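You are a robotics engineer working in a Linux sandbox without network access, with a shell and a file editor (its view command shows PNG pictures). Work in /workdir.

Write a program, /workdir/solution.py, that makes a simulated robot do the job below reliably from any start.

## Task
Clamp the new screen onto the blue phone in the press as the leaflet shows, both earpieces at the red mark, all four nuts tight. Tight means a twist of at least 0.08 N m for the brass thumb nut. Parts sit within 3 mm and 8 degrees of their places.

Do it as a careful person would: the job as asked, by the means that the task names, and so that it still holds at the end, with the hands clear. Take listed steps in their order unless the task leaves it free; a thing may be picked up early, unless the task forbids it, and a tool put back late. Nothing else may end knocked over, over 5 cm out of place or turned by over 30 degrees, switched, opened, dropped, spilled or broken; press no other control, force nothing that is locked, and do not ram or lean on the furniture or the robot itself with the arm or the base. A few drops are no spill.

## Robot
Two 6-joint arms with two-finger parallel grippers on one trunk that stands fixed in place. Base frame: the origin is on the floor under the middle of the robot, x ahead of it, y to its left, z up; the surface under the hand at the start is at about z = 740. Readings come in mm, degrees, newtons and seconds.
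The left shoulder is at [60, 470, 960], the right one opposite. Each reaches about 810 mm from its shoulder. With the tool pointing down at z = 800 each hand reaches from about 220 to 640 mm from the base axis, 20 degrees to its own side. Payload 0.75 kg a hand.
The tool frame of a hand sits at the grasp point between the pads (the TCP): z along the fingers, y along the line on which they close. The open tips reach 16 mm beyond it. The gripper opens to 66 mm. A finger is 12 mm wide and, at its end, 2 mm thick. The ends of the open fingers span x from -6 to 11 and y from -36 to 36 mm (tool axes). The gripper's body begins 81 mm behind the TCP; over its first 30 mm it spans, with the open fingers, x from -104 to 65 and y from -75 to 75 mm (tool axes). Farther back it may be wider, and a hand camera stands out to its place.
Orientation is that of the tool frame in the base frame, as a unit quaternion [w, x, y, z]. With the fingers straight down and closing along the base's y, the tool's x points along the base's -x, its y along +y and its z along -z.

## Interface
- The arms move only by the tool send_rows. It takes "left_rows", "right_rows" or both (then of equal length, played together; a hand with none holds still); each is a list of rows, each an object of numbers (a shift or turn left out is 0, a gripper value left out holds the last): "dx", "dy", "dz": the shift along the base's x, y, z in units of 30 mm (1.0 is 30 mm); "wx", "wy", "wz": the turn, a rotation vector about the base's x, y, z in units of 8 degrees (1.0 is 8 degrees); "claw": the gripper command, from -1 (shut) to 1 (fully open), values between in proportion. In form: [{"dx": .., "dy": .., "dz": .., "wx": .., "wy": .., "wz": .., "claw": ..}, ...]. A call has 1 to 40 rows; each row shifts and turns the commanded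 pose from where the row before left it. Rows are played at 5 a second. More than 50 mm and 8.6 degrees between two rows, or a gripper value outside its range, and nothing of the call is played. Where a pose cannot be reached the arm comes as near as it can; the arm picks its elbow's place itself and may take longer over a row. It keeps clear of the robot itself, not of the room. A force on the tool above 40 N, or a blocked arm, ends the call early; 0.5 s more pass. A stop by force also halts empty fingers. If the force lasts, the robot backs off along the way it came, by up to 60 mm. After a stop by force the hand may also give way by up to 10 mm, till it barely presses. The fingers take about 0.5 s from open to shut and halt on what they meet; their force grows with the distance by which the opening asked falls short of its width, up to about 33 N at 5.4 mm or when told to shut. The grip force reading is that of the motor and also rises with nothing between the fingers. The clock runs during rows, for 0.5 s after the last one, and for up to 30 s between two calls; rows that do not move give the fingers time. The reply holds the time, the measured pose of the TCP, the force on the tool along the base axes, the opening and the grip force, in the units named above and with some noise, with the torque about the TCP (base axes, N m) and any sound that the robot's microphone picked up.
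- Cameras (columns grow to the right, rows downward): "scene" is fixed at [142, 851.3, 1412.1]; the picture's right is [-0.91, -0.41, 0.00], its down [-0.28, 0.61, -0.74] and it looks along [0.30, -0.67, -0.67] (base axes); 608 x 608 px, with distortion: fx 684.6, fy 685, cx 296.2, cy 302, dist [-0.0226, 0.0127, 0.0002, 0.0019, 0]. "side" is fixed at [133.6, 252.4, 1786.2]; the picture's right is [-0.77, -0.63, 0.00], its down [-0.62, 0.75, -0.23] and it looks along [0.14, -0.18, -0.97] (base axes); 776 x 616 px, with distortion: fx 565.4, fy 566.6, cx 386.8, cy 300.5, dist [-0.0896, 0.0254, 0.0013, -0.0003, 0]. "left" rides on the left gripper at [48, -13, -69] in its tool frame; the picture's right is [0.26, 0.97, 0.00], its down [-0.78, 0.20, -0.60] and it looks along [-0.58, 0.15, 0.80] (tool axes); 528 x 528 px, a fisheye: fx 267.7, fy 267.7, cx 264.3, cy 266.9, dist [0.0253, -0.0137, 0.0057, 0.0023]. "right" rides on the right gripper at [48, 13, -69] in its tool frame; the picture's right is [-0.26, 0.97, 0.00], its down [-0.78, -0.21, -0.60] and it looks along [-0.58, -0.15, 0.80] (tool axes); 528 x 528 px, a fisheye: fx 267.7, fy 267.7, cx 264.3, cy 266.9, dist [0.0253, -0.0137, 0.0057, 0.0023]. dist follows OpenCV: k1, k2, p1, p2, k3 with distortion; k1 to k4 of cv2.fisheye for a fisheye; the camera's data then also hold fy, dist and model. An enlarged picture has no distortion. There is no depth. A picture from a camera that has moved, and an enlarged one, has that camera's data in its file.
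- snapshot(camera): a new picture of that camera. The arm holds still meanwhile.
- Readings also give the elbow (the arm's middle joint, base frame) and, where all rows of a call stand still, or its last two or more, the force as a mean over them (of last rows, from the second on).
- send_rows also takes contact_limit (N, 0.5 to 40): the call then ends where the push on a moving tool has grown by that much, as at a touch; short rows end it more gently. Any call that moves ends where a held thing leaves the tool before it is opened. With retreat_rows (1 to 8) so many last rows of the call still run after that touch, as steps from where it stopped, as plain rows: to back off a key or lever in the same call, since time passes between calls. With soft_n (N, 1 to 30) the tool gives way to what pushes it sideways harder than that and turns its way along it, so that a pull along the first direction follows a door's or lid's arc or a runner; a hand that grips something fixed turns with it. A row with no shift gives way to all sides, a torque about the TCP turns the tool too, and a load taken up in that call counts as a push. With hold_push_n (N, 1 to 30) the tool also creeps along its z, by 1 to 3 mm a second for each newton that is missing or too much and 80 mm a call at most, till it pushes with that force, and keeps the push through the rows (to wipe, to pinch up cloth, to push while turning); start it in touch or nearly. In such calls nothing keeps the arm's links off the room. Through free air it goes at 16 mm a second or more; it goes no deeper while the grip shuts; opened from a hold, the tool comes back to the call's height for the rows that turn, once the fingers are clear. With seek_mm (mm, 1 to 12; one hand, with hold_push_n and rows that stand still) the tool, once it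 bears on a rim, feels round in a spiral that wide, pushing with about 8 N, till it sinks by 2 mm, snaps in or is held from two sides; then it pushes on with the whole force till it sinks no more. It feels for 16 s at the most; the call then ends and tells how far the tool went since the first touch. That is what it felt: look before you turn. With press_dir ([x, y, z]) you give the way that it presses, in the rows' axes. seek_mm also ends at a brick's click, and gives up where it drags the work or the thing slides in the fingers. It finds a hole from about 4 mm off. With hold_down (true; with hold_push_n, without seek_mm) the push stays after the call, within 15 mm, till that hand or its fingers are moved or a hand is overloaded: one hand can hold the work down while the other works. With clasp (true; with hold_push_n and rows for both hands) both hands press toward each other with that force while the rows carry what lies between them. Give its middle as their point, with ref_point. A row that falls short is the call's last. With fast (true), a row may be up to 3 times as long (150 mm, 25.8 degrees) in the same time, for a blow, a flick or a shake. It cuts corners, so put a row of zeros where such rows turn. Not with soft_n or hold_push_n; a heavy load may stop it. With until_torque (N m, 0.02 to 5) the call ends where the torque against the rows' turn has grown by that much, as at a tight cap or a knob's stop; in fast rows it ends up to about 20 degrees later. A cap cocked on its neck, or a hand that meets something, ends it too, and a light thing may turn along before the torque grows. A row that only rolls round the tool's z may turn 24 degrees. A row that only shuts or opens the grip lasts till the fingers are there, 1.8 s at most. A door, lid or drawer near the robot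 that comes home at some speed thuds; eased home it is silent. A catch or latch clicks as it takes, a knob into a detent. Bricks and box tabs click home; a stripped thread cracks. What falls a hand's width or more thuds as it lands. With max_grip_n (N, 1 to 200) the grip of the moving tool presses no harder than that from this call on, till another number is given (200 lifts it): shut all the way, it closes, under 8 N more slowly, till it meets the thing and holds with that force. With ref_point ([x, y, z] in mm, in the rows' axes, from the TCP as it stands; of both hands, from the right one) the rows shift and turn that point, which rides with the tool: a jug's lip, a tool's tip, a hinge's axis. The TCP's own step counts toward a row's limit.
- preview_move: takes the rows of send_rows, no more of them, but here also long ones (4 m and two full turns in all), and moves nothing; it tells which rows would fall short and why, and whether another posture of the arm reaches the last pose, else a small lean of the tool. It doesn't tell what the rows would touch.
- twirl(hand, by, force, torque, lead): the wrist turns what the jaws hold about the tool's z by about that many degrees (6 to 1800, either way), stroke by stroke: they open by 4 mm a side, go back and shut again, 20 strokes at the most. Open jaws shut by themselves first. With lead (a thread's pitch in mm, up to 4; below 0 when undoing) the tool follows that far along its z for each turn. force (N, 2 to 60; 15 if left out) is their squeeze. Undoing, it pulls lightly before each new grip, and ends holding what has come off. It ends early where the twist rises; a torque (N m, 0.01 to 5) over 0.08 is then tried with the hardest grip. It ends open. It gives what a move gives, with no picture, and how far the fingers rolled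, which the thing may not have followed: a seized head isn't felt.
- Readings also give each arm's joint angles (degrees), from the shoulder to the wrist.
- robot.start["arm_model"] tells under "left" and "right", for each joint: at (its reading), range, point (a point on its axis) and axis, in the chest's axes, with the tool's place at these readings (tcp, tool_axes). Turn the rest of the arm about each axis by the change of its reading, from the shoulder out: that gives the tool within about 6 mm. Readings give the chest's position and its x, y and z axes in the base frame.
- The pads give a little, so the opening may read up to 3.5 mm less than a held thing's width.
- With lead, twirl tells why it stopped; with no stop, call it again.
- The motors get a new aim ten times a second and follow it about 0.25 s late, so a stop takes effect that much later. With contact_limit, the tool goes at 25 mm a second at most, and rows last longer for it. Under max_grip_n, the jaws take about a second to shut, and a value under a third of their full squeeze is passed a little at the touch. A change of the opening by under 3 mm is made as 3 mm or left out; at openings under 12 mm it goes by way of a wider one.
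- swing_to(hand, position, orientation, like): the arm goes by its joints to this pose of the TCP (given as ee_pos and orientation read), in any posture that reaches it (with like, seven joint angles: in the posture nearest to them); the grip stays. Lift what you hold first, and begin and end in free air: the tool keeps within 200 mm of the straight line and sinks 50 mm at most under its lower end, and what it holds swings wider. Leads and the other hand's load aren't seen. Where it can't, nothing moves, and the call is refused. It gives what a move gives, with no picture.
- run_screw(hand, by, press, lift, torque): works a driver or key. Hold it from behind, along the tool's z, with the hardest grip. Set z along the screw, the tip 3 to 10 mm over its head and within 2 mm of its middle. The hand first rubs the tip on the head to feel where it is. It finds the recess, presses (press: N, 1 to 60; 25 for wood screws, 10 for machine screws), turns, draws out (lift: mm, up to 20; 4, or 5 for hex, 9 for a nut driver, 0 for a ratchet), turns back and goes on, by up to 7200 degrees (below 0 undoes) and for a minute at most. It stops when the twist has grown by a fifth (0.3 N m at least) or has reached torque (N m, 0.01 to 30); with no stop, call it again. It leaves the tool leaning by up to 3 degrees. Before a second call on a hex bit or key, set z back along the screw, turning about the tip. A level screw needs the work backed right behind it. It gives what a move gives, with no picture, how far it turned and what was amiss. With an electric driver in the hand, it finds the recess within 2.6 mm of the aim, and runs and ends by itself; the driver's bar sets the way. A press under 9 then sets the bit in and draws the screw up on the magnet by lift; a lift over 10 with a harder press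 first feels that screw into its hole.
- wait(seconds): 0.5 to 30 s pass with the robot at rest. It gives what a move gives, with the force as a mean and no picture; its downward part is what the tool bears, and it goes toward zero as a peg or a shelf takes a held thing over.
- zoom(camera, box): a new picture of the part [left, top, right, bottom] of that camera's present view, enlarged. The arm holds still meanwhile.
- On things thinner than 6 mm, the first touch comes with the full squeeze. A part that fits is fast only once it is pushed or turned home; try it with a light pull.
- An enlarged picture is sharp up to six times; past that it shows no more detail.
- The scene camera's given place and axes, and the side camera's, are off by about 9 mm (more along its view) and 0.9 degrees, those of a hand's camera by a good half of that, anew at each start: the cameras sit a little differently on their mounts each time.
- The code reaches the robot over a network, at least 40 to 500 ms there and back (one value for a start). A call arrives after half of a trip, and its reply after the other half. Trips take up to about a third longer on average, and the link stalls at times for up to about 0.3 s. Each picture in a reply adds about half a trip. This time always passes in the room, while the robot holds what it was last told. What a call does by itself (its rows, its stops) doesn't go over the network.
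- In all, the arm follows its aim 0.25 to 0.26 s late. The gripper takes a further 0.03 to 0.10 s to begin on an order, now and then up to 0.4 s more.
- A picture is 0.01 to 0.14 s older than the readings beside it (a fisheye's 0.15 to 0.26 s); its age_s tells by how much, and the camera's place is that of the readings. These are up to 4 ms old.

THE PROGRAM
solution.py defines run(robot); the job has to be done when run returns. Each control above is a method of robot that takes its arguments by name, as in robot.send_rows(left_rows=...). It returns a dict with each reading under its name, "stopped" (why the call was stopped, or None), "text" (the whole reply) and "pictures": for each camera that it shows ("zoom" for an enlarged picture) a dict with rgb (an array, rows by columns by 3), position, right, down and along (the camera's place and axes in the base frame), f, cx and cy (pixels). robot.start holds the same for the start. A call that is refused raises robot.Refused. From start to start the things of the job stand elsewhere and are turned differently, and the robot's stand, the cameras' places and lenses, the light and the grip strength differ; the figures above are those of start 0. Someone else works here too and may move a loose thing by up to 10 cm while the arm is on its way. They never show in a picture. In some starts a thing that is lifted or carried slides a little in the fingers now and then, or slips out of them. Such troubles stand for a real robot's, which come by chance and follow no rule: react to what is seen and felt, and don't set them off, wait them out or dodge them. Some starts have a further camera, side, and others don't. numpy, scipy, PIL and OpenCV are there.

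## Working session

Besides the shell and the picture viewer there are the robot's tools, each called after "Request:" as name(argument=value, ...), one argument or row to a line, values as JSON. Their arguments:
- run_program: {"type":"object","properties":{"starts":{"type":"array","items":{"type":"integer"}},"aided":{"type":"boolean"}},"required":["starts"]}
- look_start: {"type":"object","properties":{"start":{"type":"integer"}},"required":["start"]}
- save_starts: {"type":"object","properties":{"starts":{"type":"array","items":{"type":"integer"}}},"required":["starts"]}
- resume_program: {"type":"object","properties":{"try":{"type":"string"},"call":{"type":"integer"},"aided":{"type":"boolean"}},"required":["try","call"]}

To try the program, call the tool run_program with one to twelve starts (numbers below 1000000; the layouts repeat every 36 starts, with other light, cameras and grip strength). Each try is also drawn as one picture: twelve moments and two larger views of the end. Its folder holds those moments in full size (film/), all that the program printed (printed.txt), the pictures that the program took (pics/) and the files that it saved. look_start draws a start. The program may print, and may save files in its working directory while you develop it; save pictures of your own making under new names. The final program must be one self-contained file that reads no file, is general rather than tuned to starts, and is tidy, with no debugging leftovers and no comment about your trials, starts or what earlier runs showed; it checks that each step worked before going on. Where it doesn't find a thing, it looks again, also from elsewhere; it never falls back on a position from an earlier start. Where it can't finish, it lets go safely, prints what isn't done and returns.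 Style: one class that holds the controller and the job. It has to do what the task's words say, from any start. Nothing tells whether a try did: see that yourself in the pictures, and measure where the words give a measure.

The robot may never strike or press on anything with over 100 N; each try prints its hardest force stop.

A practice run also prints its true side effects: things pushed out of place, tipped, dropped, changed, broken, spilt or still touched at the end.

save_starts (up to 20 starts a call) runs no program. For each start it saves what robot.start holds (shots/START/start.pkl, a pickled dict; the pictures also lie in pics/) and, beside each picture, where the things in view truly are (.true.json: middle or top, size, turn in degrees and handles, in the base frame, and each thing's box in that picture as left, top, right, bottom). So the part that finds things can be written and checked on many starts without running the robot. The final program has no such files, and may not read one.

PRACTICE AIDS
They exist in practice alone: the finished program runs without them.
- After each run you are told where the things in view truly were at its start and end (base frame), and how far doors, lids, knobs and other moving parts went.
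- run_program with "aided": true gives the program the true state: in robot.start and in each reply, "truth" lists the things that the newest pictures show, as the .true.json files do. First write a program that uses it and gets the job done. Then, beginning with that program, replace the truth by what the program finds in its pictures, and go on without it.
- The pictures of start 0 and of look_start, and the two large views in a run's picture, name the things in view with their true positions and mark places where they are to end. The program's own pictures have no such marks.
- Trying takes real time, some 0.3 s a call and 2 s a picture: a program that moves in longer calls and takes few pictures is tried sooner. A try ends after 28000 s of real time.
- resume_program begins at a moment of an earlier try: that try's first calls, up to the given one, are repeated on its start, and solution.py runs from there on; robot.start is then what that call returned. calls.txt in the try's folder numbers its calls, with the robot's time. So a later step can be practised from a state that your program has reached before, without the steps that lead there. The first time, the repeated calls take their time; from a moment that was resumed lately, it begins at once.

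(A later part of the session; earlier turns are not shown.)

```bash
cd /workdir && cat src/b_control.py
```

```text
class ScreenJob:
    """Controls the two arms and does the job."""

    def __init__(self, robot):
        self.robot = robot
        self.now = robot.start
        self.hands = [Record(side=side, aim=None, slack=np.zeros(6), offsets=np.zeros(6), mount=MOUNT[side],
                             lens=None, cast=None, held=None, hold=None, origin=None) for side in SIDE]
        self.things = []
        self.trays = []
        self.bare = np.zeros(GRID.shape[:2], bool)
        self.press = Record(kind=PRESS, pose=level(0, 0, PRESS_TOP))
        self.stands = []
        self.sightings = []

    # ------------------------------------------------------------------ moving

    def joints(self, hand):
        """The true joint angles, from the readings of the joints and of the tool."""
        coarse = np.array(self.now[hand.side + '_joint angles'])[[0, 1, 3, 4, 5, 6]]
        read = shift(*self.now[hand.side + '_ee_pos'])
        read[:3, :3] = Rotation.from_quat(np.roll(self.now[hand.side + '_orientation'], -1)).as_matrix()
        pose, rates = chain(hand.side, coarse)
        finer = np.linalg.lstsq(np.vstack([rates, 1.2 * np.eye(6)]), np.r_[gap(pose, read), np.zeros(6)], rcond=None)
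        return coarse + finer[0] + hand.offsets

    def tool(self, hand):
        return chain(hand.side, self.joints(hand))[0]

    def opening(self, hand):
        return self.now[hand.side + '_width']

    def reaches(self, hand, pose, spare=0.0):
        joints = joints_for(hand.side, pose) - hand.offsets
        return bool((joints > LOWEST + spare).all() and (joints < HIGHEST - spare / 4).all())

    @staticmethod
    def sag(joints):
        """How far the aims of shoulder and elbow must lie from the joints to carry the arm."""
        upper, fore = np.sin(np.radians([joints[1] + 11, joints[1] + joints[2]]))
        return np.array([0, -0.62 * (upper + fore), -0.55 * fore, 0, 0, 0])

    def sync(self, hand):
        """Give the arm a known aim where it stands, in free air."""
        joints = self.joints(hand) - hand.offsets
        hand.aim, hand.slack = joints + self.sag(joints), np.zeros(6)
        pose = chain(hand.side, hand.aim)[0]
        self.now = self.robot.swing_to(
            hand=hand.side, position=pose[:3, 3].tolist(), like=np.insert(hand.aim, 2, 0).tolist(),
            orientation=np.roll(Rotation.from_matrix(pose[:3, :3]).as_quat(), 1).tolist())

    def play(self, hand, rows, **options):
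        for first in range(0, len(rows), 40):
            self.now = self.robot.send_rows(**{hand.side + '_rows': rows[first:first + 40]}, **options)
            if self.now['stopped']:
                hand.aim = self.joints(hand) - hand.offsets
                raise Trouble(f"the {hand.side} arm was stopped: {self.now['stopped']}")

    def rows_to(self, hand, aim, speed):
        """Rows that take the wrist straight to a new aim."""
        start, end = chain(hand.side, hand.aim)[0], chain(hand.side, aim)[0]
        swing = np.degrees(np.arccos(min(1, start[:3, 2] @ end[:3, 2])))
        count = 1 + int(max(np.linalg.norm(end[:3, 3] - start[:3, 3]) / speed, swing / 8))
        while True:
            poses = [start]
            for share in np.arange(1, count) / count:
                axis = unit(start[:3, 2] + share * (end[:3, 2] - start[:3, 2]))
                wrist = (1 - share) * carry(start, [0, 0, -HAND]) + share * carry(end, [0, 0, -HAND])
                joints = joints_for(hand.side, shift(*wrist + HAND * axis) @ pointing(axis))
                joints[5] = hand.aim[5] + share * (aim[5] - hand.aim[5])
                poses.append(chain(hand.side, joints)[0])
            steps = np.array([gap(a, b) for a, b in zip(poses, poses[1:] + [end])])
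            excess = max(np.linalg.norm(steps[:, :3], axis=1).max() / 48, np.linalg.norm(steps[:, 3:], axis=1).max() / 8.4)
            if excess <= 1:
                break
            count = max(count + 1, int(count * excess))
            if count > 200:
                raise Trouble(f'the {hand.side} arm finds no smooth way')
        hand.aim = aim
        return [dict(zip(('dx', 'dy', 'dz', 'wx', 'wy', 'wz'), (step / [30, 30, 30, 8, 8, 8]).tolist()))
                for step in steps]

    def drive(self, hand, waypoints, speed, free=True, still=0, urge=0.0):
        """Move through joint angles, aiming beyond them by what sag and friction take away.

        A joint that is not free keeps its aim, so that friction holds it where it is.
        """
        rows, last = [], self.joints(hand)
        for joints in waypoints:
            friction = (FRICTION + urge) * np.clip((joints - last) / 0.03, -1, 1)
            for stage in (joints,) if rows else (last, joints):
                aim = stage - hand.offsets + self.sag(stage) + friction + hand.slack
                rows += self.rows_to(hand, np.where(free, aim, hand.aim), speed)
            last = joints
        self.play(hand, rows + [{}] * still)

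    def go(self, hand, *poses, speed=25, still=0, touching=False):
        """Move through poses; from a move in free air, learn how far each joint falls short."""
        if not all(self.reaches(hand, pose, -4) for pose in poses):
            raise Trouble(f'the {hand.side} arm does not reach')
        waypoints = [self.joints(hand)] + [joints_for(hand.side, pose) for pose in poses]
        self.drive(hand, waypoints[1:], speed, still=still)
        if not touching:
            moved = np.abs(waypoints[-1] - waypoints[-2]) > 0.8
            hand.slack += 0.3 * moved * np.clip(waypoints[-1] - self.joints(hand), -0.7, 0.7)

    def rates(self, hand, point):
        """How fast each joint shifts and turns the frame point on the tool."""
        pose, rates = chain(hand.side, self.joints(hand))
        rates[:3] += np.radians(np.cross(rates[3:].T, pose[:3, :3] @ point[:3, 3])).T
        return rates

    def settle(self, hand, goal, point, across=1.0, up=1.5, yaw=0.8, lean=1.2, tries=12):
        """Bring the frame point on the tool within these limits of goal, by as few joints as will do."""
        limits, urge = np.array([across, across, up, lean, lean, yaw]), np.zeros(6)
        for _ in range(tries):
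            joints, rates = self.joints(hand), self.rates(hand, point) / limits[:, None]
            miss = gap(self.tool(hand) @ point, goal) / limits
            if np.abs(miss).max() < 1:
                return
            for free in JOINT_SETS:
                step = np.zeros(6)
                step[free] = np.linalg.lstsq(rates[:, free], miss, rcond=None)[0]
                if np.abs(miss - rates @ step).max() < 0.7:
                    break
            self.drive(hand, [joints + step], 10, free, urge=urge)
            stuck = (self.joints(hand) - joints) * np.sign(step) < 0.4 * np.abs(step)
            urge = np.where(free, (urge + 0.1) * stuck, urge)

    def ease(self, hand, point, *steps, speed=3):
        """Shift the aim of the frame point on the tool step by step, with shoulder and wrist alone.

        The arm is soft, so that what a step cannot go becomes a light push.
        """
        rates, rows = self.rates(hand, point), []
        for step in steps:
            change = np.zeros(6)
            change[[1, 3, 4, 5]] = np.linalg.solve(rates[np.ix_([0, 1, 2, 5], [1, 3, 4, 5])], np.r_[step, 0])
            rows += self.rows_to(hand, hand.aim + change, speed)
        self.play(hand, rows)

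    def lower(self, hand, point, depth):
        """Go straight down from rest, with shoulder and wrist alone."""
        step = np.zeros(6)
        step[[1, 3, 4]] = np.linalg.solve(self.rates(hand, point)[:3, [1, 3, 4]], [0, 0, -depth])
        self.drive(hand, [self.joints(hand) + step], 3, np.abs(step) > 0.15)

    def travel(self, hand, pose, still=0):
        """Go up, across above everything on the table, and down to a pose."""
        def raised(low):
            return shift(z=max(0, height - low[2, 3])) @ low

        here = self.tool(hand)
        height = PRESS_TOP + POST_TOP + TIP + 22
        if hand.held:
            height += 15 + 60 * np.sin(np.radians(max(tilt(here @ DOWN), tilt(pose @ DOWN))))
        route = [self.within_reach(hand, raised(here)), self.within_reach(hand, raised(pose)), pose]
        self.go(hand, *route, speed=25 if hand.held else 40, still=still)

    def within_reach(self, hand, pose):
        """The pose, leaned away from the shoulder about the TCP as far as the arm needs."""
        out = unit((pose[:3, 3] - SHOULDER[hand.side]) * [1, 1, 0])
        for lean in range(0, 61, 2):
            leaned = pose.copy()
            leaned[:3, :3] = turn(*lean * np.cross(out, [0, 0, 1]))[:3, :3] @ pose[:3, :3]
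            if self.reaches(hand, leaned):
                return leaned
        return pose

    def park(self, hand):
        home = shift(280, -400 * SIDE[hand.side], 960) @ DOWN
        if apart(self.tool(hand), home) > 30:
            self.travel(hand, home)

    def call_on(self, hand):
        """Get the other hand out of the way."""
        self.park(self.hands[hand is self.hands[0]])

    def set_jaws(self, hand, opening):
        self.play(hand, [{'claw': min(1.0, 2 * opening / WIDEST - 1)}] * 2)

    def shut_jaws(self, hand, force):
        self.play(hand, [{'claw': -1.0}] * 3, max_grip_n=force)
```

```bash
cd /workdir && cat src/c_look.py src/d_find.py src/e_plan.py
```

```text
    # ------------------------------------------------------------------ looking

    def camera(self, hand):
        return self.tool(hand) @ hand.mount

    def look(self, hand):
        pic = self.robot.snapshot(camera=hand.side)['pictures'][hand.side]
        if hand.cast is None:
            hand.lens, hand.cast = pic, colour_cast(pic)
        return balance(pic, hand.cast)

    def close_up(self, hand, points, margin=10):
        """An enlarged picture of the region round these points."""
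        pixels = project(hand.lens, carry(inv(self.camera(hand)), points))
        size = hand.lens['rgb'].shape[0]
        low, high = np.clip(pixels.min(0), 0, size), np.clip(pixels.max(0), 0, size)
        half = np.clip((high - low).max() / 2 + margin, 45, 190)
        middle = np.clip((low + high) / 2, half, size - half)
        frame = [int(v) for v in (*(middle - half), *(middle + half))]
        return balance(self.robot.zoom(camera=hand.side, box=frame)['pictures']['zoom'], hand.cast)

    def measure(self, hand, pics, shape, guess, spread, others=(), **options):
        """Fit a shape near a pose in the base frame; place is where it is found."""
        camera = self.camera(hand)
        others = [([solid(layers(*finger(self.opening(hand), sign))) for sign in (-1, 1)], inv(hand.mount)),
                  *((other.kind.shape, inv(camera) @ other.pose) for other in others)]
        seen = fit(pics, shape, inv(camera) @ guess, spread, others, **options)
        seen.place = camera @ seen.pose
        return seen

    def viewpoints(self, hand, point, distances, leans):
        """Poses of the tool, clear of all on the table, from which its camera has a free sight of a point."""
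        for distance, lean, yaw in product(distances, leans, range(-180, 180, 30)):
            for toward in np.radians(np.arange(0, 360, 45) if lean else [0]):
                direction = np.cos(toward), np.sin(toward), -1 / np.tan(np.radians(max(lean, 1e-6)))
                pose = shift(*point) @ pointing(np.array(direction), yaw) @ shift(*-MOUNT[hand.side][:3, 3] - distance * SIGHT)
                if pose[2, 3] > PRESS_TOP + 90 and 200 < pose[0, 3] < point[0] + 30 and self.reaches(hand, pose, 8):
                    yield pose

    def view(self, hand, spot, distance=270, yaw=0):
        """Point the hand's camera at a spot on the table, as steeply as the arm can; tell whether it can."""
        for lean in (0, 14, 28, 40):
            views = list(self.viewpoints(hand, (*spot, TABLE), [distance], [lean]))
            if views:
                self.travel(hand, min(views, key=lambda pose: np.linalg.norm(gap(pose, turn(z=yaw) @ DOWN)[3:])), still=2)
                return True
        return False

    # ------------------------------------------------------------------ calibrating

    def sight_press(self, hand, error=3.0):
        """Measure the press, which may be off by error, and keep the sighting for the calibration."""
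        pic = self.look(hand)
        if error > 3:
            guesses = [guess for _, guess in search(pic, self.camera(hand), PRESS, PRESS_TOP, 3.5)]
        else:
            guesses = [self.press.pose]
        spans = [span for span in SPANS if span <= error]
        fits = [self.measure(hand, [pic], PRESS.shape, guess, np.array([3, 3, 3, 1, 1, 1]) * error / 3,
                             self.neighbours(self.press, guess), spans=spans) for guess in guesses]
        best = max(fits, key=lambda seen: seen.hits, default=None)
        if best is None or best.share < 0.55 or best.hits < 60:
            return False
        self.stands = self.stands or [level(*best.place[:2, 3], PRESS_TOP, heading(best.place))]
        blur = np.linalg.inv(best.info) + np.diag(np.square([0.2, 0.2, 0.25, 0.15, 0.15, 0.08]))
        self.sightings.append(Record(hand=hand, joints=self.joints(hand) - hand.offsets, pose=best.pose,
                                     weight=np.linalg.cholesky(np.linalg.inv(blur)).T, stand=len(self.stands) - 1))
        self.calibrate()
        return True

    def calibrate(self):
        """Fit the joints' offsets, the cameras' mounts and each stand of the press to all sightings."""
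        def misses(values):
            arms, stands = values[:24].reshape(2, 12), values[24:].reshape(-1, 3)
            rows = [(arms / [1.5, 1, 1, 3, 3, 3, 4, 4, 10, 0.5, 0.5, 0.5]).ravel() / 1.5, (values[24:] - start[24:]) / 50]
            for seen in self.sightings:
                side, arm, (x, y, yaw) = seen.hand.side, arms[self.hands.index(seen.hand)], stands[seen.stand]
                camera = chain(side, seen.joints + arm[:6])[0] @ MOUNT[side] @ untwist(arm[6:])
                rows.append(seen.weight @ twist(inv(camera @ seen.pose) @ level(x, y, PRESS_TOP, yaw)))
            return np.concatenate(rows)

        start = np.concatenate([np.r_[hand.offsets, twist(inv(MOUNT[hand.side]) @ hand.mount)] for hand in self.hands]
                               + [(*stand[:2, 3], heading(stand)) for stand in self.stands])
        values = least_squares(misses, start, loss='soft_l1', f_scale=2, max_nfev=12, ftol=1e-4).x
        for hand, arm in zip(self.hands, values[:24].reshape(2, 12)):
            hand.offsets, hand.mount = arm[:6], MOUNT[hand.side] @ untwist(arm[6:])
        self.stands = [level(x, y, PRESS_TOP, yaw) for x, y, yaw in values[24:].reshape(-1, 3)]
        self.press.pose = self.stands[-1]
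        for thing in self.things:
            if thing.slot is not None:
                thing.pose = self.press.pose @ thing.slot

    def study_press(self, hand, count):
        """Find the press, and sight it from postures that are as unlike each other as can be."""
        spots = [self.press.pose[:2, 3]] * bool(self.stands) + [(460, 60), (460, -60), (380, 160), (380, -160), (560, 0)]
        if not any(self.view(hand, spot) and self.sight_press(hand, 15) for spot in spots):
            raise Trouble(f'the {hand.side} camera does not find the press')
        views = list(self.viewpoints(hand, self.press.pose[:3, 3], (200, 260), (0, 14, 28)))
        postures = np.array([joints_for(hand.side, pose) for pose in views]) * POSTURE
        tried = [self.joints(hand) * POSTURE]
        for _ in range(3 * count):
            k = np.linalg.norm(postures[:, None] - tried, axis=2).min(1).argmax()
            tried.append(postures[k])
            if self.reaches(hand, views[k]):
                self.travel(hand, views[k], still=2)
                count -= self.sight_press(hand, 12 if len(tried) < 5 else 6)
            if not count:
                return
        raise Trouble(f'the {hand.side} camera does not see the press well enough')

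    # ------------------------------------------------------------------ finding

    def missing(self):
        return [kind for kind in PARTS if sum(thing.kind is kind for thing in self.things) < kind.count]

    def scan(self, spot, yaw):
        """Look at a spot; note where the table is bare, and return what may be the missing parts."""
        hand = self.hands[int(spot[1] < 0)]
        self.call_on(hand)
        if not self.view(hand, spot, yaw=yaw):
            return []
        pic, camera, found = self.look(hand), self.camera(hand), []
        near = np.linalg.norm(GRID - camera[:3, 3], axis=2) < 400
        self.bare |= near & coloured(top_view(pic, camera, GRID), BARE)
        for kind in self.missing():
            for rest in {kind.rest, TABLE if self.trays else kind.rest}:
                for score, guess in search(pic, camera, kind, rest, 2 if kind in FLATS else 1.5):
                    seen = self.measure(hand, [pic], kind.shape, guess, [3, 3, 1.5, 0.5, 0.5, 4])
                    found.append(Record(kind=kind, pose=level(*seen.place[:2, 3], rest, heading(seen.place)),
                                        merit=score * seen.share, slot=None))
        return found

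    def find_parts(self, last_seen=None):
        """Look for the missing parts, first where one was last seen, then all round the press."""
        x, y, _ = self.stands[0][:3, 3]
        around = [(max(270, x + dx), y + dy) for dx, dy in
                  ((-150, 110), (-150, 310), (50, 310), (50, 110), (50, -110), (50, -310), (-150, -310), (-150, -110))]
        rounds = [] if last_seen is None else [([last_seen[:2, 3]], yaw) for yaw in (0, 80, -80)]
        found = []
        for spots, yaw in rounds + [(sorted(around, key=lambda spot: spot[1] < 0), yaw) for yaw in (0, 60, -60)]:
            found += [thing for spot in spots for thing in self.scan(spot, yaw)]
            for thing in sorted(found, key=lambda thing: (PARTS.index(thing.kind), -thing.merit)):
                if thing.merit > 0.55 and thing.kind in self.missing()[:1] and not (
                        footprint(thing.kind, thing.pose) & covered([self.press, *self.things])).sum() > 5:
                    self.things.append(thing)
            if not self.missing():
                self.trays = self.trays or [Record(kind=TRAY, pose=thing.pose) for thing in self.things
                                            if thing.kind in FLATS]
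                return
        raise Trouble(f'a {self.missing()[0].name} is not to be found')

    # ------------------------------------------------------------------ planning

    def table(self):
        """The cells of the grid that are known to be table."""
        known = np.uint8(self.bare | covered([self.press, *self.trays, *self.things], 15))
        known = cv2.morphologyEx(known, cv2.MORPH_CLOSE, np.ones((3, 3)))
        return cv2.morphologyEx(known, cv2.MORPH_OPEN, np.ones((7, 7))) > 0

    def clearance(self, thing, pose, grip):
        """How far the hand, open for a thing at this pose, stays from all that stands round it."""
        points, room = carry(pose @ grip, hand_points(min(WIDEST, thing.kind.width + 14))), 9.0
        points[:, 2] = np.maximum(points[:, 2], pose[2, 3] + 6)
        for other in [self.press, *self.trays, *self.things]:
            if other is not thing and apart(other.pose, pose) < 220:
                local = carry(inv(other.pose), points)
                for body in other.kind.shape:
                    near = local[((local > body.points.min(0) - 9) & (local < body.points.max(0) + 9)).all(1)]
                    if body.opaque and len(near):
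                        room = min(room, (near @ body.planes[:, :3].T + body.planes[:, 3]).max(1).min())
        return room

    def holds(self, thing, pose, ways=None, lifting=False):
        """The cost of each way, a hand and a grip, in which a thing can be lifted from a pose or laid there."""
        costs = {}
        for n, k in product((0, 1), range(len(thing.kind.grips))) if ways is None else ways:
            hand, grip = self.hands[n], thing.kind.grips[k]
            held = pose if lifting else shift(z=max(0, -grip.tips)) @ pose
            if held[2, 3] + grip.tips > TABLE - 2 and all(self.reaches(hand, shift(z=z) @ held @ grip.pose, 5) for z in (0, 50)):
                room, joints = self.clearance(thing, held, grip.pose), joints_for(hand.side, held @ grip.pose)
                strain = max(0, 45 - joints[2]) + max(0, 35 - joints[4]) + max(0, abs(joints[5]) - 140) / 3
                if room > 1:
                    costs[n, k] = grip.cost + 5 * max(0, 6 - room) + strain
        return costs

    def stopovers(self, thing, onward, keep_off=np.False_):
        """Moves that lay a thing on the table, where it can be taken up again in one of the onward ways."""
        def varied(costs):
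            best = {(n, thing.kind.grips[k].style): (n, k) for n, k in sorted(costs, key=costs.get, reverse=True)}
            return {way: costs[way] for way in best.values()}

        first, onward = varied(self.holds(thing, thing.pose, lifting=True)), varied(onward)
        one_arm = {n for n, _ in first} & {n for n, _ in onward}
        free = self.table() & ~covered([self.press, *self.trays, *(t for t in self.things if t is not thing)]) & ~keep_off
        spots = GRID[::3, ::3][(free & (GRID[..., 0] < self.stands[0][0, 3]))[::3, ::3]]
        distances = np.linalg.norm(spots[:, :2] - (thing.pose[:2, 3] if one_arm else (150, 0)), axis=1)
        moves = []
        for k, yaw in product(np.argsort(distances), range(0, 360, 30 if thing.kind.symmetry else 360)):
            pose = level(*spots[k], yaw)
            if free[footprint(thing.kind, pose, 12)].all():
                later = [cost + onward[way] for way, cost in self.holds(thing, pose, onward, lifting=True).items()]
                moves += [Record(thing=thing, way=way, goal=pose, slot=None,
                                 cost=40 + cost + first[way] + min(later) + (distances[k] - distances.min()) / 20)
                          for way, cost in (self.holds(thing, pose, first) if later else {}).items()]
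            if len(moves) > 300:
                break
        return moves

    def in_the_way(self, area):
        return [thing for thing in self.things if thing.slot is None and (footprint(thing.kind, thing.pose) & area).any()]

    def moves_out_of(self, area):
        """Moves that take a loose thing out of an area of the table."""
        for thing in self.in_the_way(area):
            moves = self.stopovers(thing, upright(thing.kind), cv2.dilate(np.uint8(area), np.ones((9, 9))) > 0)
            if moves:
                return moves
        return []

    def make_room(self, thing, onward):
        """Moves that clear a place for a thing's stopover."""
        everything = self.things
        self.things = [other for other in everything if other is thing or other.slot is not None or other.kind in FLATS]
        areas = [footprint(thing.kind, move.goal, 35) for move in self.stopovers(thing, onward)]
        self.things = everything
        return self.moves_out_of(min(areas, key=lambda area: len(self.in_the_way(area)))) if areas else []

    def plan(self, kind):
        """The best next move for getting one more thing of a kind into the press."""
        taken = [thing.pose for thing in self.things if thing.kind is kind and thing.slot is not None]
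        slots = [slot for place in places(kind) for slot in place
                 if all(apart(self.press.pose @ slot, pose) > 20 for pose in taken)]
        loose = [thing for thing in self.things if thing.kind is kind and thing.slot is None]
        ends = [self.holds(loose[0], self.press.pose @ slot, upright(kind) if kind is NUT else None) for slot in slots]
        onward = {way: min(end.get(way, 999) for end in ends) for way in set().union(*ends)}
        moves = []
        for thing in loose:
            starts = self.holds(thing, thing.pose, onward, lifting=True)
            choice = len({n for n, _ in starts})
            moves += [Record(thing=thing, way=way, slot=slot, cost=starts[way] + end[way] + 10 * choice)
                      for slot, end in zip(slots, ends) for way in starts.keys() & end]
        for search_for in (self.stopovers, self.make_room):
            for thing in loose:
                if onward and min((move.cost for move in moves), default=999) > (85 if search_for == self.stopovers else 900):
                    moves += search_for(thing, onward)
        if not moves:
            raise Trouble(f'there is no way to get the {kind.name} into the press')
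        return min(moves, key=lambda move: move.cost)

    def awkwardness(self, pose):
        """How badly the arms would have to stretch, for the nuts and the flat parts, with the press at a pose."""
        def stretch(point, shoulder):
            return np.hypot(*(point - shoulder)[:2]) - 570

        cost = 0.0
        for post in carry(pose, layers((POST * CORNERS, 0))):
            beyond = min(stretch(post, shoulder) for shoulder in SHOULDER.values())
            cost += 0.5 * max(0, beyond) + 3 * max(0, beyond - 12)
        for thing in self.things:
            if thing.kind in (PHONE, SCREEN) and thing.slot is None:
                wrist = carry(pose, [(36 if thing.kind is PHONE else 64) * -np.sign(pose[0, 0]), 0, 0])
                cost += np.interp(stretch(wrist, SHOULDER['left' if thing.pose[1, 3] > pose[1, 3] else 'right']),
                                  [0, 12, 28, 200], [0, 5, 40, 70])
        return cost

    def displacement(self, pose):
        """How badly the press at a pose is out of its own place."""
        return 3 * max(0, apart(pose, self.stands[0]) - 15) + 3 * max(0, abs(wrap(heading(pose) - heading(self.stands[0]))) - 12)

    def plan_pulls(self, handles, badness):
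        """The series of pulls at these things that lessens the badness of the press's pose at the least cost."""
        room = CELL * cv2.distanceTransform(np.uint8(self.table() & ~covered(self.trays)), cv2.DIST_L2, 3)
        rim, hitches = layers((np.vstack([rect(88, 68), rect(88, 23), rect(30, 68)]), 0)), {}
        for thing in handles:
            for grip in thing.kind.grips:
                local = inv(self.press.pose) @ thing.pose
                if abs(grip.lean) < 25 and self.clearance(thing, thing.pose, grip.pose) > 2:
                    hitches.setdefault(tuple(carry(local, grip.point) * [1, 1, 0]), []).append((thing, grip, local @ grip.pose))

        def crowding(pose):
            cells = np.clip(np.rint((carry(pose, rim) - GRID[0, 0])[:, :2] / CELL).astype(int), 0, np.array(room.shape) - 1)
            return 2 * np.maximum(0, 12 - room[tuple(cells.T)]).sum() + max(0, abs(wrap(heading(pose) - heading(self.stands[0]))) - 15)

        def manned(option):
            ways = sorted(product(self.hands, hitches[option.hitch]), 
                          key=lambda way: way[1][1].cost + 40 * abs((option.path[0] @ way[1][2])[:2, 0] @ option.way))
            for hand, (thing, grip, tool) in ways:
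                if all(self.reaches(hand, shift(z=z) @ pose @ tool, 15) for pose in option.path[::len(option.path) - 1] for z in (0, 50)):
                    option.pulls = option.pulls + [Record(hand=hand, thing=thing, grip=grip, path=option.path)]
                    return True
            return False

        best = Record(pulls=[], path=[self.press.pose], spent=0.0, cost=badness(self.press.pose))
        beam = [best]
        for _ in range(4):
            options = []
            for before, hitch, way, length in product(beam, hitches, disc(1, count=16), (20, 40, 65)):
                path = tow(before.path[-1], np.array(hitch), length * way)
                spent = before.spent + 8 + length / 30 + max(0, max(map(crowding, path[1::2] + path[-1:])) - crowding(path[0]))
                options.append(Record(pulls=before.pulls, hitch=hitch, way=way, path=path, spent=spent, cost=spent + badness(path[-1])))
            beam = list(islice(filter(manned, sorted(options, key=lambda option: option.cost)), 10))
            best = min([best, *beam], key=lambda option: option.cost)
        return best.pulls
```

```bash
cd /workdir && cat src/f_handle.py src/g_job.py; cat dev/aid.py; cat dev/drives.py; cat dev/build.py; cat solution.py
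```

```text
    # ------------------------------------------------------------------ handling

    def neighbours(self, thing, pose):
        """The things that may hide a part of one at this pose."""
        return [other for other in [self.press, *self.things] if other is not thing
                and apart(other.pose, pose) < (45 if {other.kind.name, thing.kind.name} <= {STOP.name, NUT.name} else 110)]

    def picture_of(self, hand, kind, pose, margin):
        if kind is STOP or kind is NUT:
            return self.close_up(hand, carry(pose, np.vstack([body.points for body in kind.shape])), margin)
        return self.look(hand)

    def locate(self, hand, thing, error=5.0):
        """Look for a thing near where it is believed to lie; tell whether it is there."""
        pic = self.picture_of(hand, thing.kind, thing.pose, 10 + 2 * error)
        seen = self.measure(hand, [pic], thing.kind.shape, thing.pose, [error, error, 1, 0.4, 0.4, error],
                            self.neighbours(thing, thing.pose), spans=[span for span in SPANS if span <= error])
        if seen.share > 0.5:
            thing.pose = level(*seen.place[:3, 3], heading(seen.place))
        return seen.share > 0.5

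    def held_at(self, hand):
        return self.tool(hand) @ hand.hold

    def check_hold(self, hand, error=2.0):
        """Measure how the held thing sits in the fingers."""
        kind, guess = hand.held.kind, self.held_at(hand)
        seen = self.measure(hand, [self.picture_of(hand, kind, guess, 20)], kind.shape, guess,
                            np.array([1, 1, 1, 1.5, 1.5, 1]) * error, spans=[span for span in SPANS if span <= 1.5 * error])
        if seen.share < 0.5:
            raise Trouble(f'the {kind.name} has slipped')
        hand.hold = hand.mount @ seen.pose
        hand.held.pose = self.held_at(hand)

    def grasp(self, hand, thing, grip):
        """Find a thing from close above, and shut the fingers on it."""
        kind = thing.kind
        self.call_on(hand)
        self.set_jaws(hand, WIDEST)
        self.travel(hand, shift(z=40) @ thing.pose @ grip.pose, still=2)
        if not self.locate(hand, thing):
            raise Trouble(f'the {kind.name} is not where it was')
        if kind.width + 14 < WIDEST:
            self.set_jaws(hand, kind.width + 14)
        goal = thing.pose @ grip.pose
        above = shift(z=kind.height + 4 - grip.tips) @ goal
        self.go(hand, above)
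        self.settle(hand, above @ TIPS, TIPS, across=1.5, up=3, yaw=1.5, lean=1.5, tries=5)
        self.go(hand, goal, speed=10)
        self.settle(hand, goal @ TIPS, TIPS, across=1.0, up=1.2, yaw=0.8, tries=6)
        if kind.height - grip.tips < 4:
            self.lower(hand, TIPS, 2.5)
        self.shut_jaws(hand, 14 if kind in (GREEN_PAD, BEZEL, SCREEN, YELLOW_PAD) else 30)
        if abs(self.opening(hand) - kind.width + 1) > 3:
            raise Trouble(f'the fingers have missed the {kind.name}')

    def pick(self, hand, thing, grip):
        self.grasp(hand, thing, grip)
        hand.held, hand.hold, hand.origin = thing, inv(self.tool(hand)) @ thing.pose, self.tool(hand)
        self.go(hand, shift(z=35) @ hand.origin, speed=10, still=2)
        self.check_hold(hand, 3)

    def steer(self, hand, *poses, speed=4):
        """Move the held thing through these poses, also where it touches."""
        self.go(hand, *(pose @ inv(hand.hold) for pose in poses), speed=speed, touching=True)

    def let_go(self, hand):
        """Open the fingers a little, and rise straight up."""
        self.set_jaws(hand, self.opening(hand) + 10)
        hand.held = None
        self.go(hand, self.within_reach(hand, shift(z=50) @ self.tool(hand)), speed=15, still=2)

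    def set_down(self, hand, tool):
        """Leave the held thing where the tool is at this pose."""
        self.travel(hand, shift(z=20) @ tool)
        self.go(hand, tool, speed=5, touching=True)
        thing, pose = hand.held, self.held_at(hand)
        self.let_go(hand)
        return thing, pose

    def overhang(self, hand):
        """How far the fingertips reach below the held thing."""
        return max(0.0, -(inv(hand.hold) @ TIPS)[2, 3])

    def height(self, hand, slot):
        return self.held_at(hand)[2, 3] - slot[2, 3]

    def wiggle(self, hand, radius, sink=0.0):
        """Let the aim of the held thing circle and sink."""
        arc = np.linspace(0, 4 * np.pi, 13)
        path = np.c_[radius * np.sin(arc / 4) * np.cos(arc), radius * np.sin(arc / 4) * np.sin(arc), -sink * arc / arc[-1]]
        self.ease(hand, hand.hold, *np.diff(path, axis=0), speed=5)

    def slip_on(self, hand, slot, entry):
        """Lower the held thing over the pegs or posts whose tips stand entry above its slot."""
        for attempt in range(6):
            above = shift(*0.25 * attempt * np.array([np.cos(2.4 * attempt), np.sin(2.4 * attempt)]), entry + 3.5) @ slot
            self.go(hand, shift(z=8) @ above @ inv(hand.hold), above @ inv(hand.hold), speed=6)
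            self.settle(hand, above, hand.hold, 0.6, 1.5, 0.5)
            self.lower(hand, hand.hold, self.height(hand, slot) - entry + 8)
            if self.height(hand, slot) > entry - 4:
                self.ease(hand, hand.hold, (*gap(self.held_at(hand), slot)[:2], 0))
                self.wiggle(hand, 3, 2)
            self.check_hold(hand)
            if self.height(hand, slot) < entry - 4:
                self.wiggle(hand, 1, self.height(hand, slot) + 2)
                return
        raise Trouble(f'the {hand.held.kind.name} does not go on')

    def lay_in(self, hand, slot):
        """Dip one long edge of the held part between the stops, slide it to them, lower it and level it."""
        inward, side = np.sign(carry(inv(slot), SHOULDER[hand.side])[:2])
        rim, edge = self.press.pose[2, 3] + STOP.height - slot[2, 3], shift(y=29 * side)
        dip, bottom = min(4, rim), rim - self.overhang(hand)

        def dipped(y, depth, roll):
            return slot @ shift(0.3 * inward, side * y, rim - depth) @ turn(x=-side * roll) @ inv(edge)

        self.go(hand, *(dipped(19, depth, 12) @ inv(hand.hold) for depth in (-20, -6)), speed=8)
        self.settle(hand, dipped(19, -6, 12) @ edge, hand.hold @ edge, 0.8, 2, 0.5)
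        self.steer(hand, dipped(19, dip, 12), *(dipped(30.5, dip, roll) for roll in (12, 8, 5)))
        self.settle(hand, dipped(30, dip, 5) @ edge, hand.hold @ edge, 0.5, 1.5, 0.5, tries=8)
        depth = np.clip(bottom, dip, 12)
        self.lower(hand, hand.hold, depth - dip)
        self.steer(hand, dipped(29.5, depth, 0), dipped(29, bottom + 0.5, 0), speed=3)
        for _ in range(5):
            self.check_hold(hand)
            corners = carry(inv(slot) @ self.held_at(hand), layers((rect(60, 27), 0)))
            if corners[:, 2].max() < max(1.2, min(rim - 2, self.overhang(hand) + 5)):
                return
            self.ease(hand, hand.hold, (*gap(self.held_at(hand), slot)[:2], 0))
            self.wiggle(hand, 2.5, 1)
        raise Trouble(f'the {hand.held.kind.name} does not go between the stops')

    def pull(self, hand, path):
        """Drag the press, which the hand grips, along a path; the aims lead by what the load takes."""
        start, slack, done = self.tool(hand), hand.slack.copy(), 0
        tools = [shift(z=2.5) @ pose @ inv(path[0]) @ start for pose in path]
        step, last = (tools[-1] - tools[0])[:3, 3] / (len(path) - 1), len(path) - 1
        try:
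            for ahead in range(1, 3 * last + 12):
                goal = tools[int(np.clip(min(done + 1.8, 1 + ahead / 2), 1, last))]
                hand.slack += [1.3, 0.6, 0.6, 0.6, 0.6, 0] * (joints_for(hand.side, goal) - self.joints(hand))
                self.go(hand, goal, speed=10, touching=True)
                done = (self.tool(hand) - start)[:3, 3] @ step / (step @ step)
                if done > last - 0.4:
                    break
        finally:
            hand.slack = slack
            self.drive(hand, [self.joints(hand)], 25)
            self.stands.append(path[int(np.clip(done + 0.5, 0, last))])

    # ------------------------------------------------------------------ the job

    def aim_at(self, hand, slot):
        """Where a slot is as seen from close by, so that the arm's errors cancel."""
        others = [thing for thing in self.things if thing.slot is not None or thing is hand.held]
        seen = self.measure(hand, [self.look(hand)], PRESS.shape, self.press.pose, [3, 3, 1.5, 0.5, 0.5, 1], others,
                            spans=SPANS[2:])
        if seen.share < 0.35:
            raise Trouble('the press is not where it was')
        return level(*seen.place[:3, 3], heading(seen.place)) @ slot

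    def insert(self, hand, slot):
        """Put the held thing into its slot in the press, and see that it stays there."""
        thing, kind = hand.held, hand.held.kind
        entry = (PEG_TOP if kind is STOP else STOP.height + 12 if kind in FLATS else POST_TOP) - slot[2, 3]
        self.travel(hand, self.press.pose @ shift(z=entry + 14) @ slot @ inv(hand.hold), still=2)
        self.check_hold(hand, 4)
        goal = self.aim_at(hand, slot)
        if self.clearance(thing, self.press.pose @ shift(z=self.overhang(hand)) @ slot, inv(hand.hold)) < -1:
            raise Trouble(f'the {kind.name} sits askew in the fingers')
        if kind in FLATS:
            self.lay_in(hand, goal)
        elif kind is NUT:
            self.screw_on(hand, goal, entry)
        else:
            self.slip_on(hand, goal, entry)
        self.let_go(hand)
        thing.pose = goal
        if not self.locate(hand, thing) or apart(thing.pose, goal) > 2.5 or thing.pose[2, 3] > goal[2, 3] + 3:
            raise Trouble(f'the {kind.name} is not in its place')
        thing.slot, thing.pose = slot, self.press.pose @ slot

    def carry_out(self, move):
        hand, thing = self.hands[move.way[0]], move.thing
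        self.pick(hand, thing, thing.kind.grips[move.way[1]])
        if move.slot is None:
            self.set_down(hand, shift(z=self.overhang(hand)) @ move.goal @ inv(hand.hold))
            thing.pose = move.goal
        else:
            self.insert(hand, move.slot)

    def fit_one(self, kind):
        """Get one more thing of a kind into the press."""
        for _ in range(10):
            move = self.plan(kind)
            self.carry_out(move)
            if move.slot is not None:
                return

    def shift_press(self, handles, badness):
        """Pull the press by these handles till its place is good enough, clearing its way first."""
        for _ in range(16):
            pulls = self.plan_pulls(handles, badness)
            if not pulls:
                return
            area = np.any([footprint(PRESS, pose, 15) for pull in pulls for pose in pull.path[1:]], axis=0)
            moves = self.moves_out_of(area)
            if moves:
                self.carry_out(min(moves, key=lambda move: move.cost))
                continue
            pull = pulls[0]
            self.grasp(pull.hand, pull.thing, pull.grip)
            self.pull(pull.hand, pull.path)
            self.let_go(pull.hand)
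            self.view(pull.hand, self.stands[-1][:2, 3])
            self.sight_press(pull.hand, 15)
"""Development helpers: truth seeds, state pickles."""
import pickle,time,os
from job import *
import job,resource
resource.setrlimit(resource.RLIMIT_DATA,(2200<<20,2200<<20))
np.set_printoptions(precision=2,suppress=True,linewidth=220)
KINDS={'screen press':PRESS,'orange corner stop':STOP,'green rubber pad':GREEN_PAD,'open blue phone':PHONE,'white screen bezel':BEZEL,'new phone screen':SCREEN,'yellow rubber pad':YELLOW_PAD,'pressure plate':PLATE,'red clamp bar':BAR,'brass thumb nut':NUT}
def true_things(tr):
    tr=tr['things'] if isinstance(tr,dict) else tr;out=[]
    for t in tr:
        k=KINDS.get(t['name'])
        if k is None: continue
        x,y,_=t['centre'];z=t['foot_top_z'][0]
        if k is PRESS: P=level(x,y,752,t['yaw']+90)
        elif k is STOP: P=level(x,y,z,t['yaw']+180)@shift(-7,-7)
        elif k in (BAR,NUT): P=level(x,y,z,t['yaw'])
        else: P=level(x,y,752.5 if abs(z-752.5)<1 else z,t['yaw']+90)
        out.append(Record(kind=k,pose=P,slot=None))
    return out
ALL=[PRESS,STOP,BAR,NUT]+FLATS
class P(pickle.Pickler):
    def persistent_id(s,o):
        for i,k in enumerate(ALL):
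            if o is k: return i
class U(pickle.Unpickler):
    def persistent_load(s,i): return ALL[i]
def save(j,name):
    d={k:v for k,v in j.__dict__.items() if k not in('robot',) and not callable(v)}
    P(open(name+'.pkl','wb')).dump(d);print('SAVED',name,'t',j.now['time_s'])
def load(j,path):
    d=U(open(path,'rb')).load()
    if 'time_s' in j.now: assert abs(j.now['time_s']-d['now']['time_s'])<1.0,('wrong call',j.now['time_s'],d['now']['time_s'])
    j.__dict__.update(d)
    for t in j.things:
        if not hasattr(t,'slot'): t.slot=inv(j.press.pose)@t.pose if t.seated else None
def xyz(P): return np.r_[P[:3,3],twist(P)[3:]]
def drawfit(pic,shape,pose,others=(),k=1.5):
    im=cv2.resize(np.ascontiguousarray(pic['rgb'][:,:,::-1]),None,fx=k,fy=k,interpolation=cv2.INTER_CUBIC)
    rim=outline(shape,pose,others)
    if len(rim.points)<2: return im
    miss,rows,scale,strength,seen=find_edges(pic,rim,pose,0.6)
    for p,m,s,sc in zip(project(pic,carry(pose,rim.points)),miss,strength,scale):
        q=(p+0.5)*k-0.5
        if 0<=q[0]<im.shape[1] and 0<=q[1]<im.shape[0]:
            cv2.circle(im,(int(q[0]*16),int(q[1]*16)),18,(0,255,0) if s>0.3 and abs(m)<max(0.9,0.5*sc) else (255,0,255),-1,cv2.LINE_AA,4)
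    return im
import inspect
class Dev(ScreenJob):
    n=0;goal=None;verbose=True
    def measure(self,hand,pics,shape,guess,spread,others=(),**o):
        seen=super().measure(hand,pics,shape,guess,spread,others,**o)
        tag=inspect.stack(0)[1].function
        if tag in('scan','<listcomp>','sight_press'): return seen
        camera=self.camera(hand);name=([k.name for k in ALL if k.shape is shape]+['?'])[0]
        others=[([solid(layers(*finger(self.opening(hand),s))) for s in(-1,1)],inv(hand.mount))]+[(t.kind.shape,inv(camera)@t.pose) for t in others]
        Dev.n+=1;os.makedirs('fits',exist_ok=True)
        im=drawfit(pics[0],shape,seen.pose,others)
        cv2.putText(im,f'{Dev.n} {tag} {name} {seen.share:.2f} t{self.now["time_s"]:.0f}',(5,22),0,0.7,(0,255,255),2)
        cv2.imwrite(f'fits/{Dev.n:03d}.jpg',im,[cv2.IMWRITE_JPEG_QUALITY,85])
        print(f'  [{Dev.n}] t{self.now["time_s"]:.0f} {tag} {name[:6]} {seen.share:.2f}/{seen.hits:.0f}',twist(inv(guess)@seen.place).round(1))
        return seen
    def snap(self,hand,tag,points=None):
        Dev.n+=1;os.makedirs('fits',exist_ok=True)
        pic=self.look(hand) if points is None else self.close_up(hand,points)
        im=cv2.resize(np.ascontiguousarray(pic['rgb'][:,:,::-1]),None,fx=1.5,fy=1.5,interpolation=cv2.INTER_CUBIC)
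        cv2.putText(im,f'{Dev.n} {tag}',(5,22),0,0.7,(0,255,255),2);cv2.imwrite(f'fits/{Dev.n:03d}.jpg',im)
    def aim_at(self,hand,slot):
        Dev.goal=super().aim_at(hand,slot);return Dev.goal
    def let_go(self,hand):
        Dev.goal=None;super().let_go(hand)
    def carry_out(self,m):
        g=m.thing.kind.grips[m.way[1]]
        print(f"== t{self.now['time_s']:.0f}",m.thing.kind.name,'LR'[m.way[0]],'x%.0f'%g.point[0],g.style,'cost %.0f'%m.cost,'from',xyz(m.thing.pose)[[0,1,2,5]].round(),*(('slot',xyz(m.slot)[[0,1,2,5]].round()) if m.slot is not None else ('to',xyz(m.goal)[[0,1,5]].round())))
        super().carry_out(m)
    def shut_jaws(self,hand,f):
        super().shut_jaws(hand,f);print('   shut',self.opening(hand),self.now[hand.side+'_finger_force'])
    def pull(self,hand,path):
        print(f"== t{self.now['time_s']:.0f} pull",hand.side,xyz(path[0])[[0,1,5]],'->',xyz(path[-1])[[0,1,5]]);t=self.tool(hand)
        super().pull(hand,path);print('   pulled',gap(t,self.tool(hand)).round(1),self.opening(hand),f"t{self.now['time_s']:.0f}")
    def sight_press(self,hand,error=3.0):
        r=super().sight_press(hand,error)
        if self.things: print('   sight',r,xyz(self.press.pose)[[0,1,5]])
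        return r
def traced(name):
    def f(self,hand,*a,**k):
        r=getattr(ScreenJob,name)(self,hand,*a,**k)
        if Dev.goal is not None and hand.held and Dev.verbose: print(f'     {name:7s}',twist(inv(Dev.goal)@self.held_at(hand)).round(1),np.round(self.now[hand.side+'_force']))
        return r
    return f
for name in('steer','settle','lower','wiggle'): setattr(Dev,name,traced(name))
def logged_drive(self,hand,waypoints,speed,*a,**k):
    before=self.joints(hand)-hand.offsets;prev=(waypoints[-2]-hand.offsets if len(waypoints)>1 else before);old=hand.aim.copy()
    r=ScreenJob.drive(self,hand,waypoints,speed,*a,**k)
    st=[f.function for f in inspect.stack(0)[1:5]]
    with open('drives.pkl','ab') as f: pickle.dump(dict(t=self.now['time_s'],side=hand.side,before=before,prev=prev,goal=waypoints[-1]-hand.offsets,old=old,aim=hand.aim.copy(),after=self.joints(hand)-hand.offsets,slack=hand.slack.copy(),who=st,held=hand.held and hand.held.kind.name,speed=speed),f)
    return r
Dev.drive=logged_drive
import pickle,glob,sys,numpy as np
sys.path.insert(0,'/workdir/dev')
from job import *
np.set_printoptions(precision=2,suppress=True,linewidth=220)
def drives(run):
    out=[]
    for p in sorted(glob.glob(f'/workdir/runs/{run}*/drives.pkl')):
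        f=open(p,'rb')
        while True:
            try: out.append(dict(pickle.load(f),run=p.split('/')[-2]))
            except EOFError: break
    return out
import glob
src=''.join(open(f).read() for f in sorted(glob.glob('/workdir/src/[a-z]_*.py')))
open('/workdir/dev/job.py','w').write(src)
import sys; sys.path.insert(0,'/workdir/dev')
from aid import *
def run(robot):
    j=Dev(robot);load(j,'/workdir/runs/029_start7/dragged.pkl')
    for _ in range(2): j.fit_one(STOP)
    save(j,'two')
    try: j.fit_one(STOP)
    except Trouble as e: print(e)
    print('\n'*3000)
```

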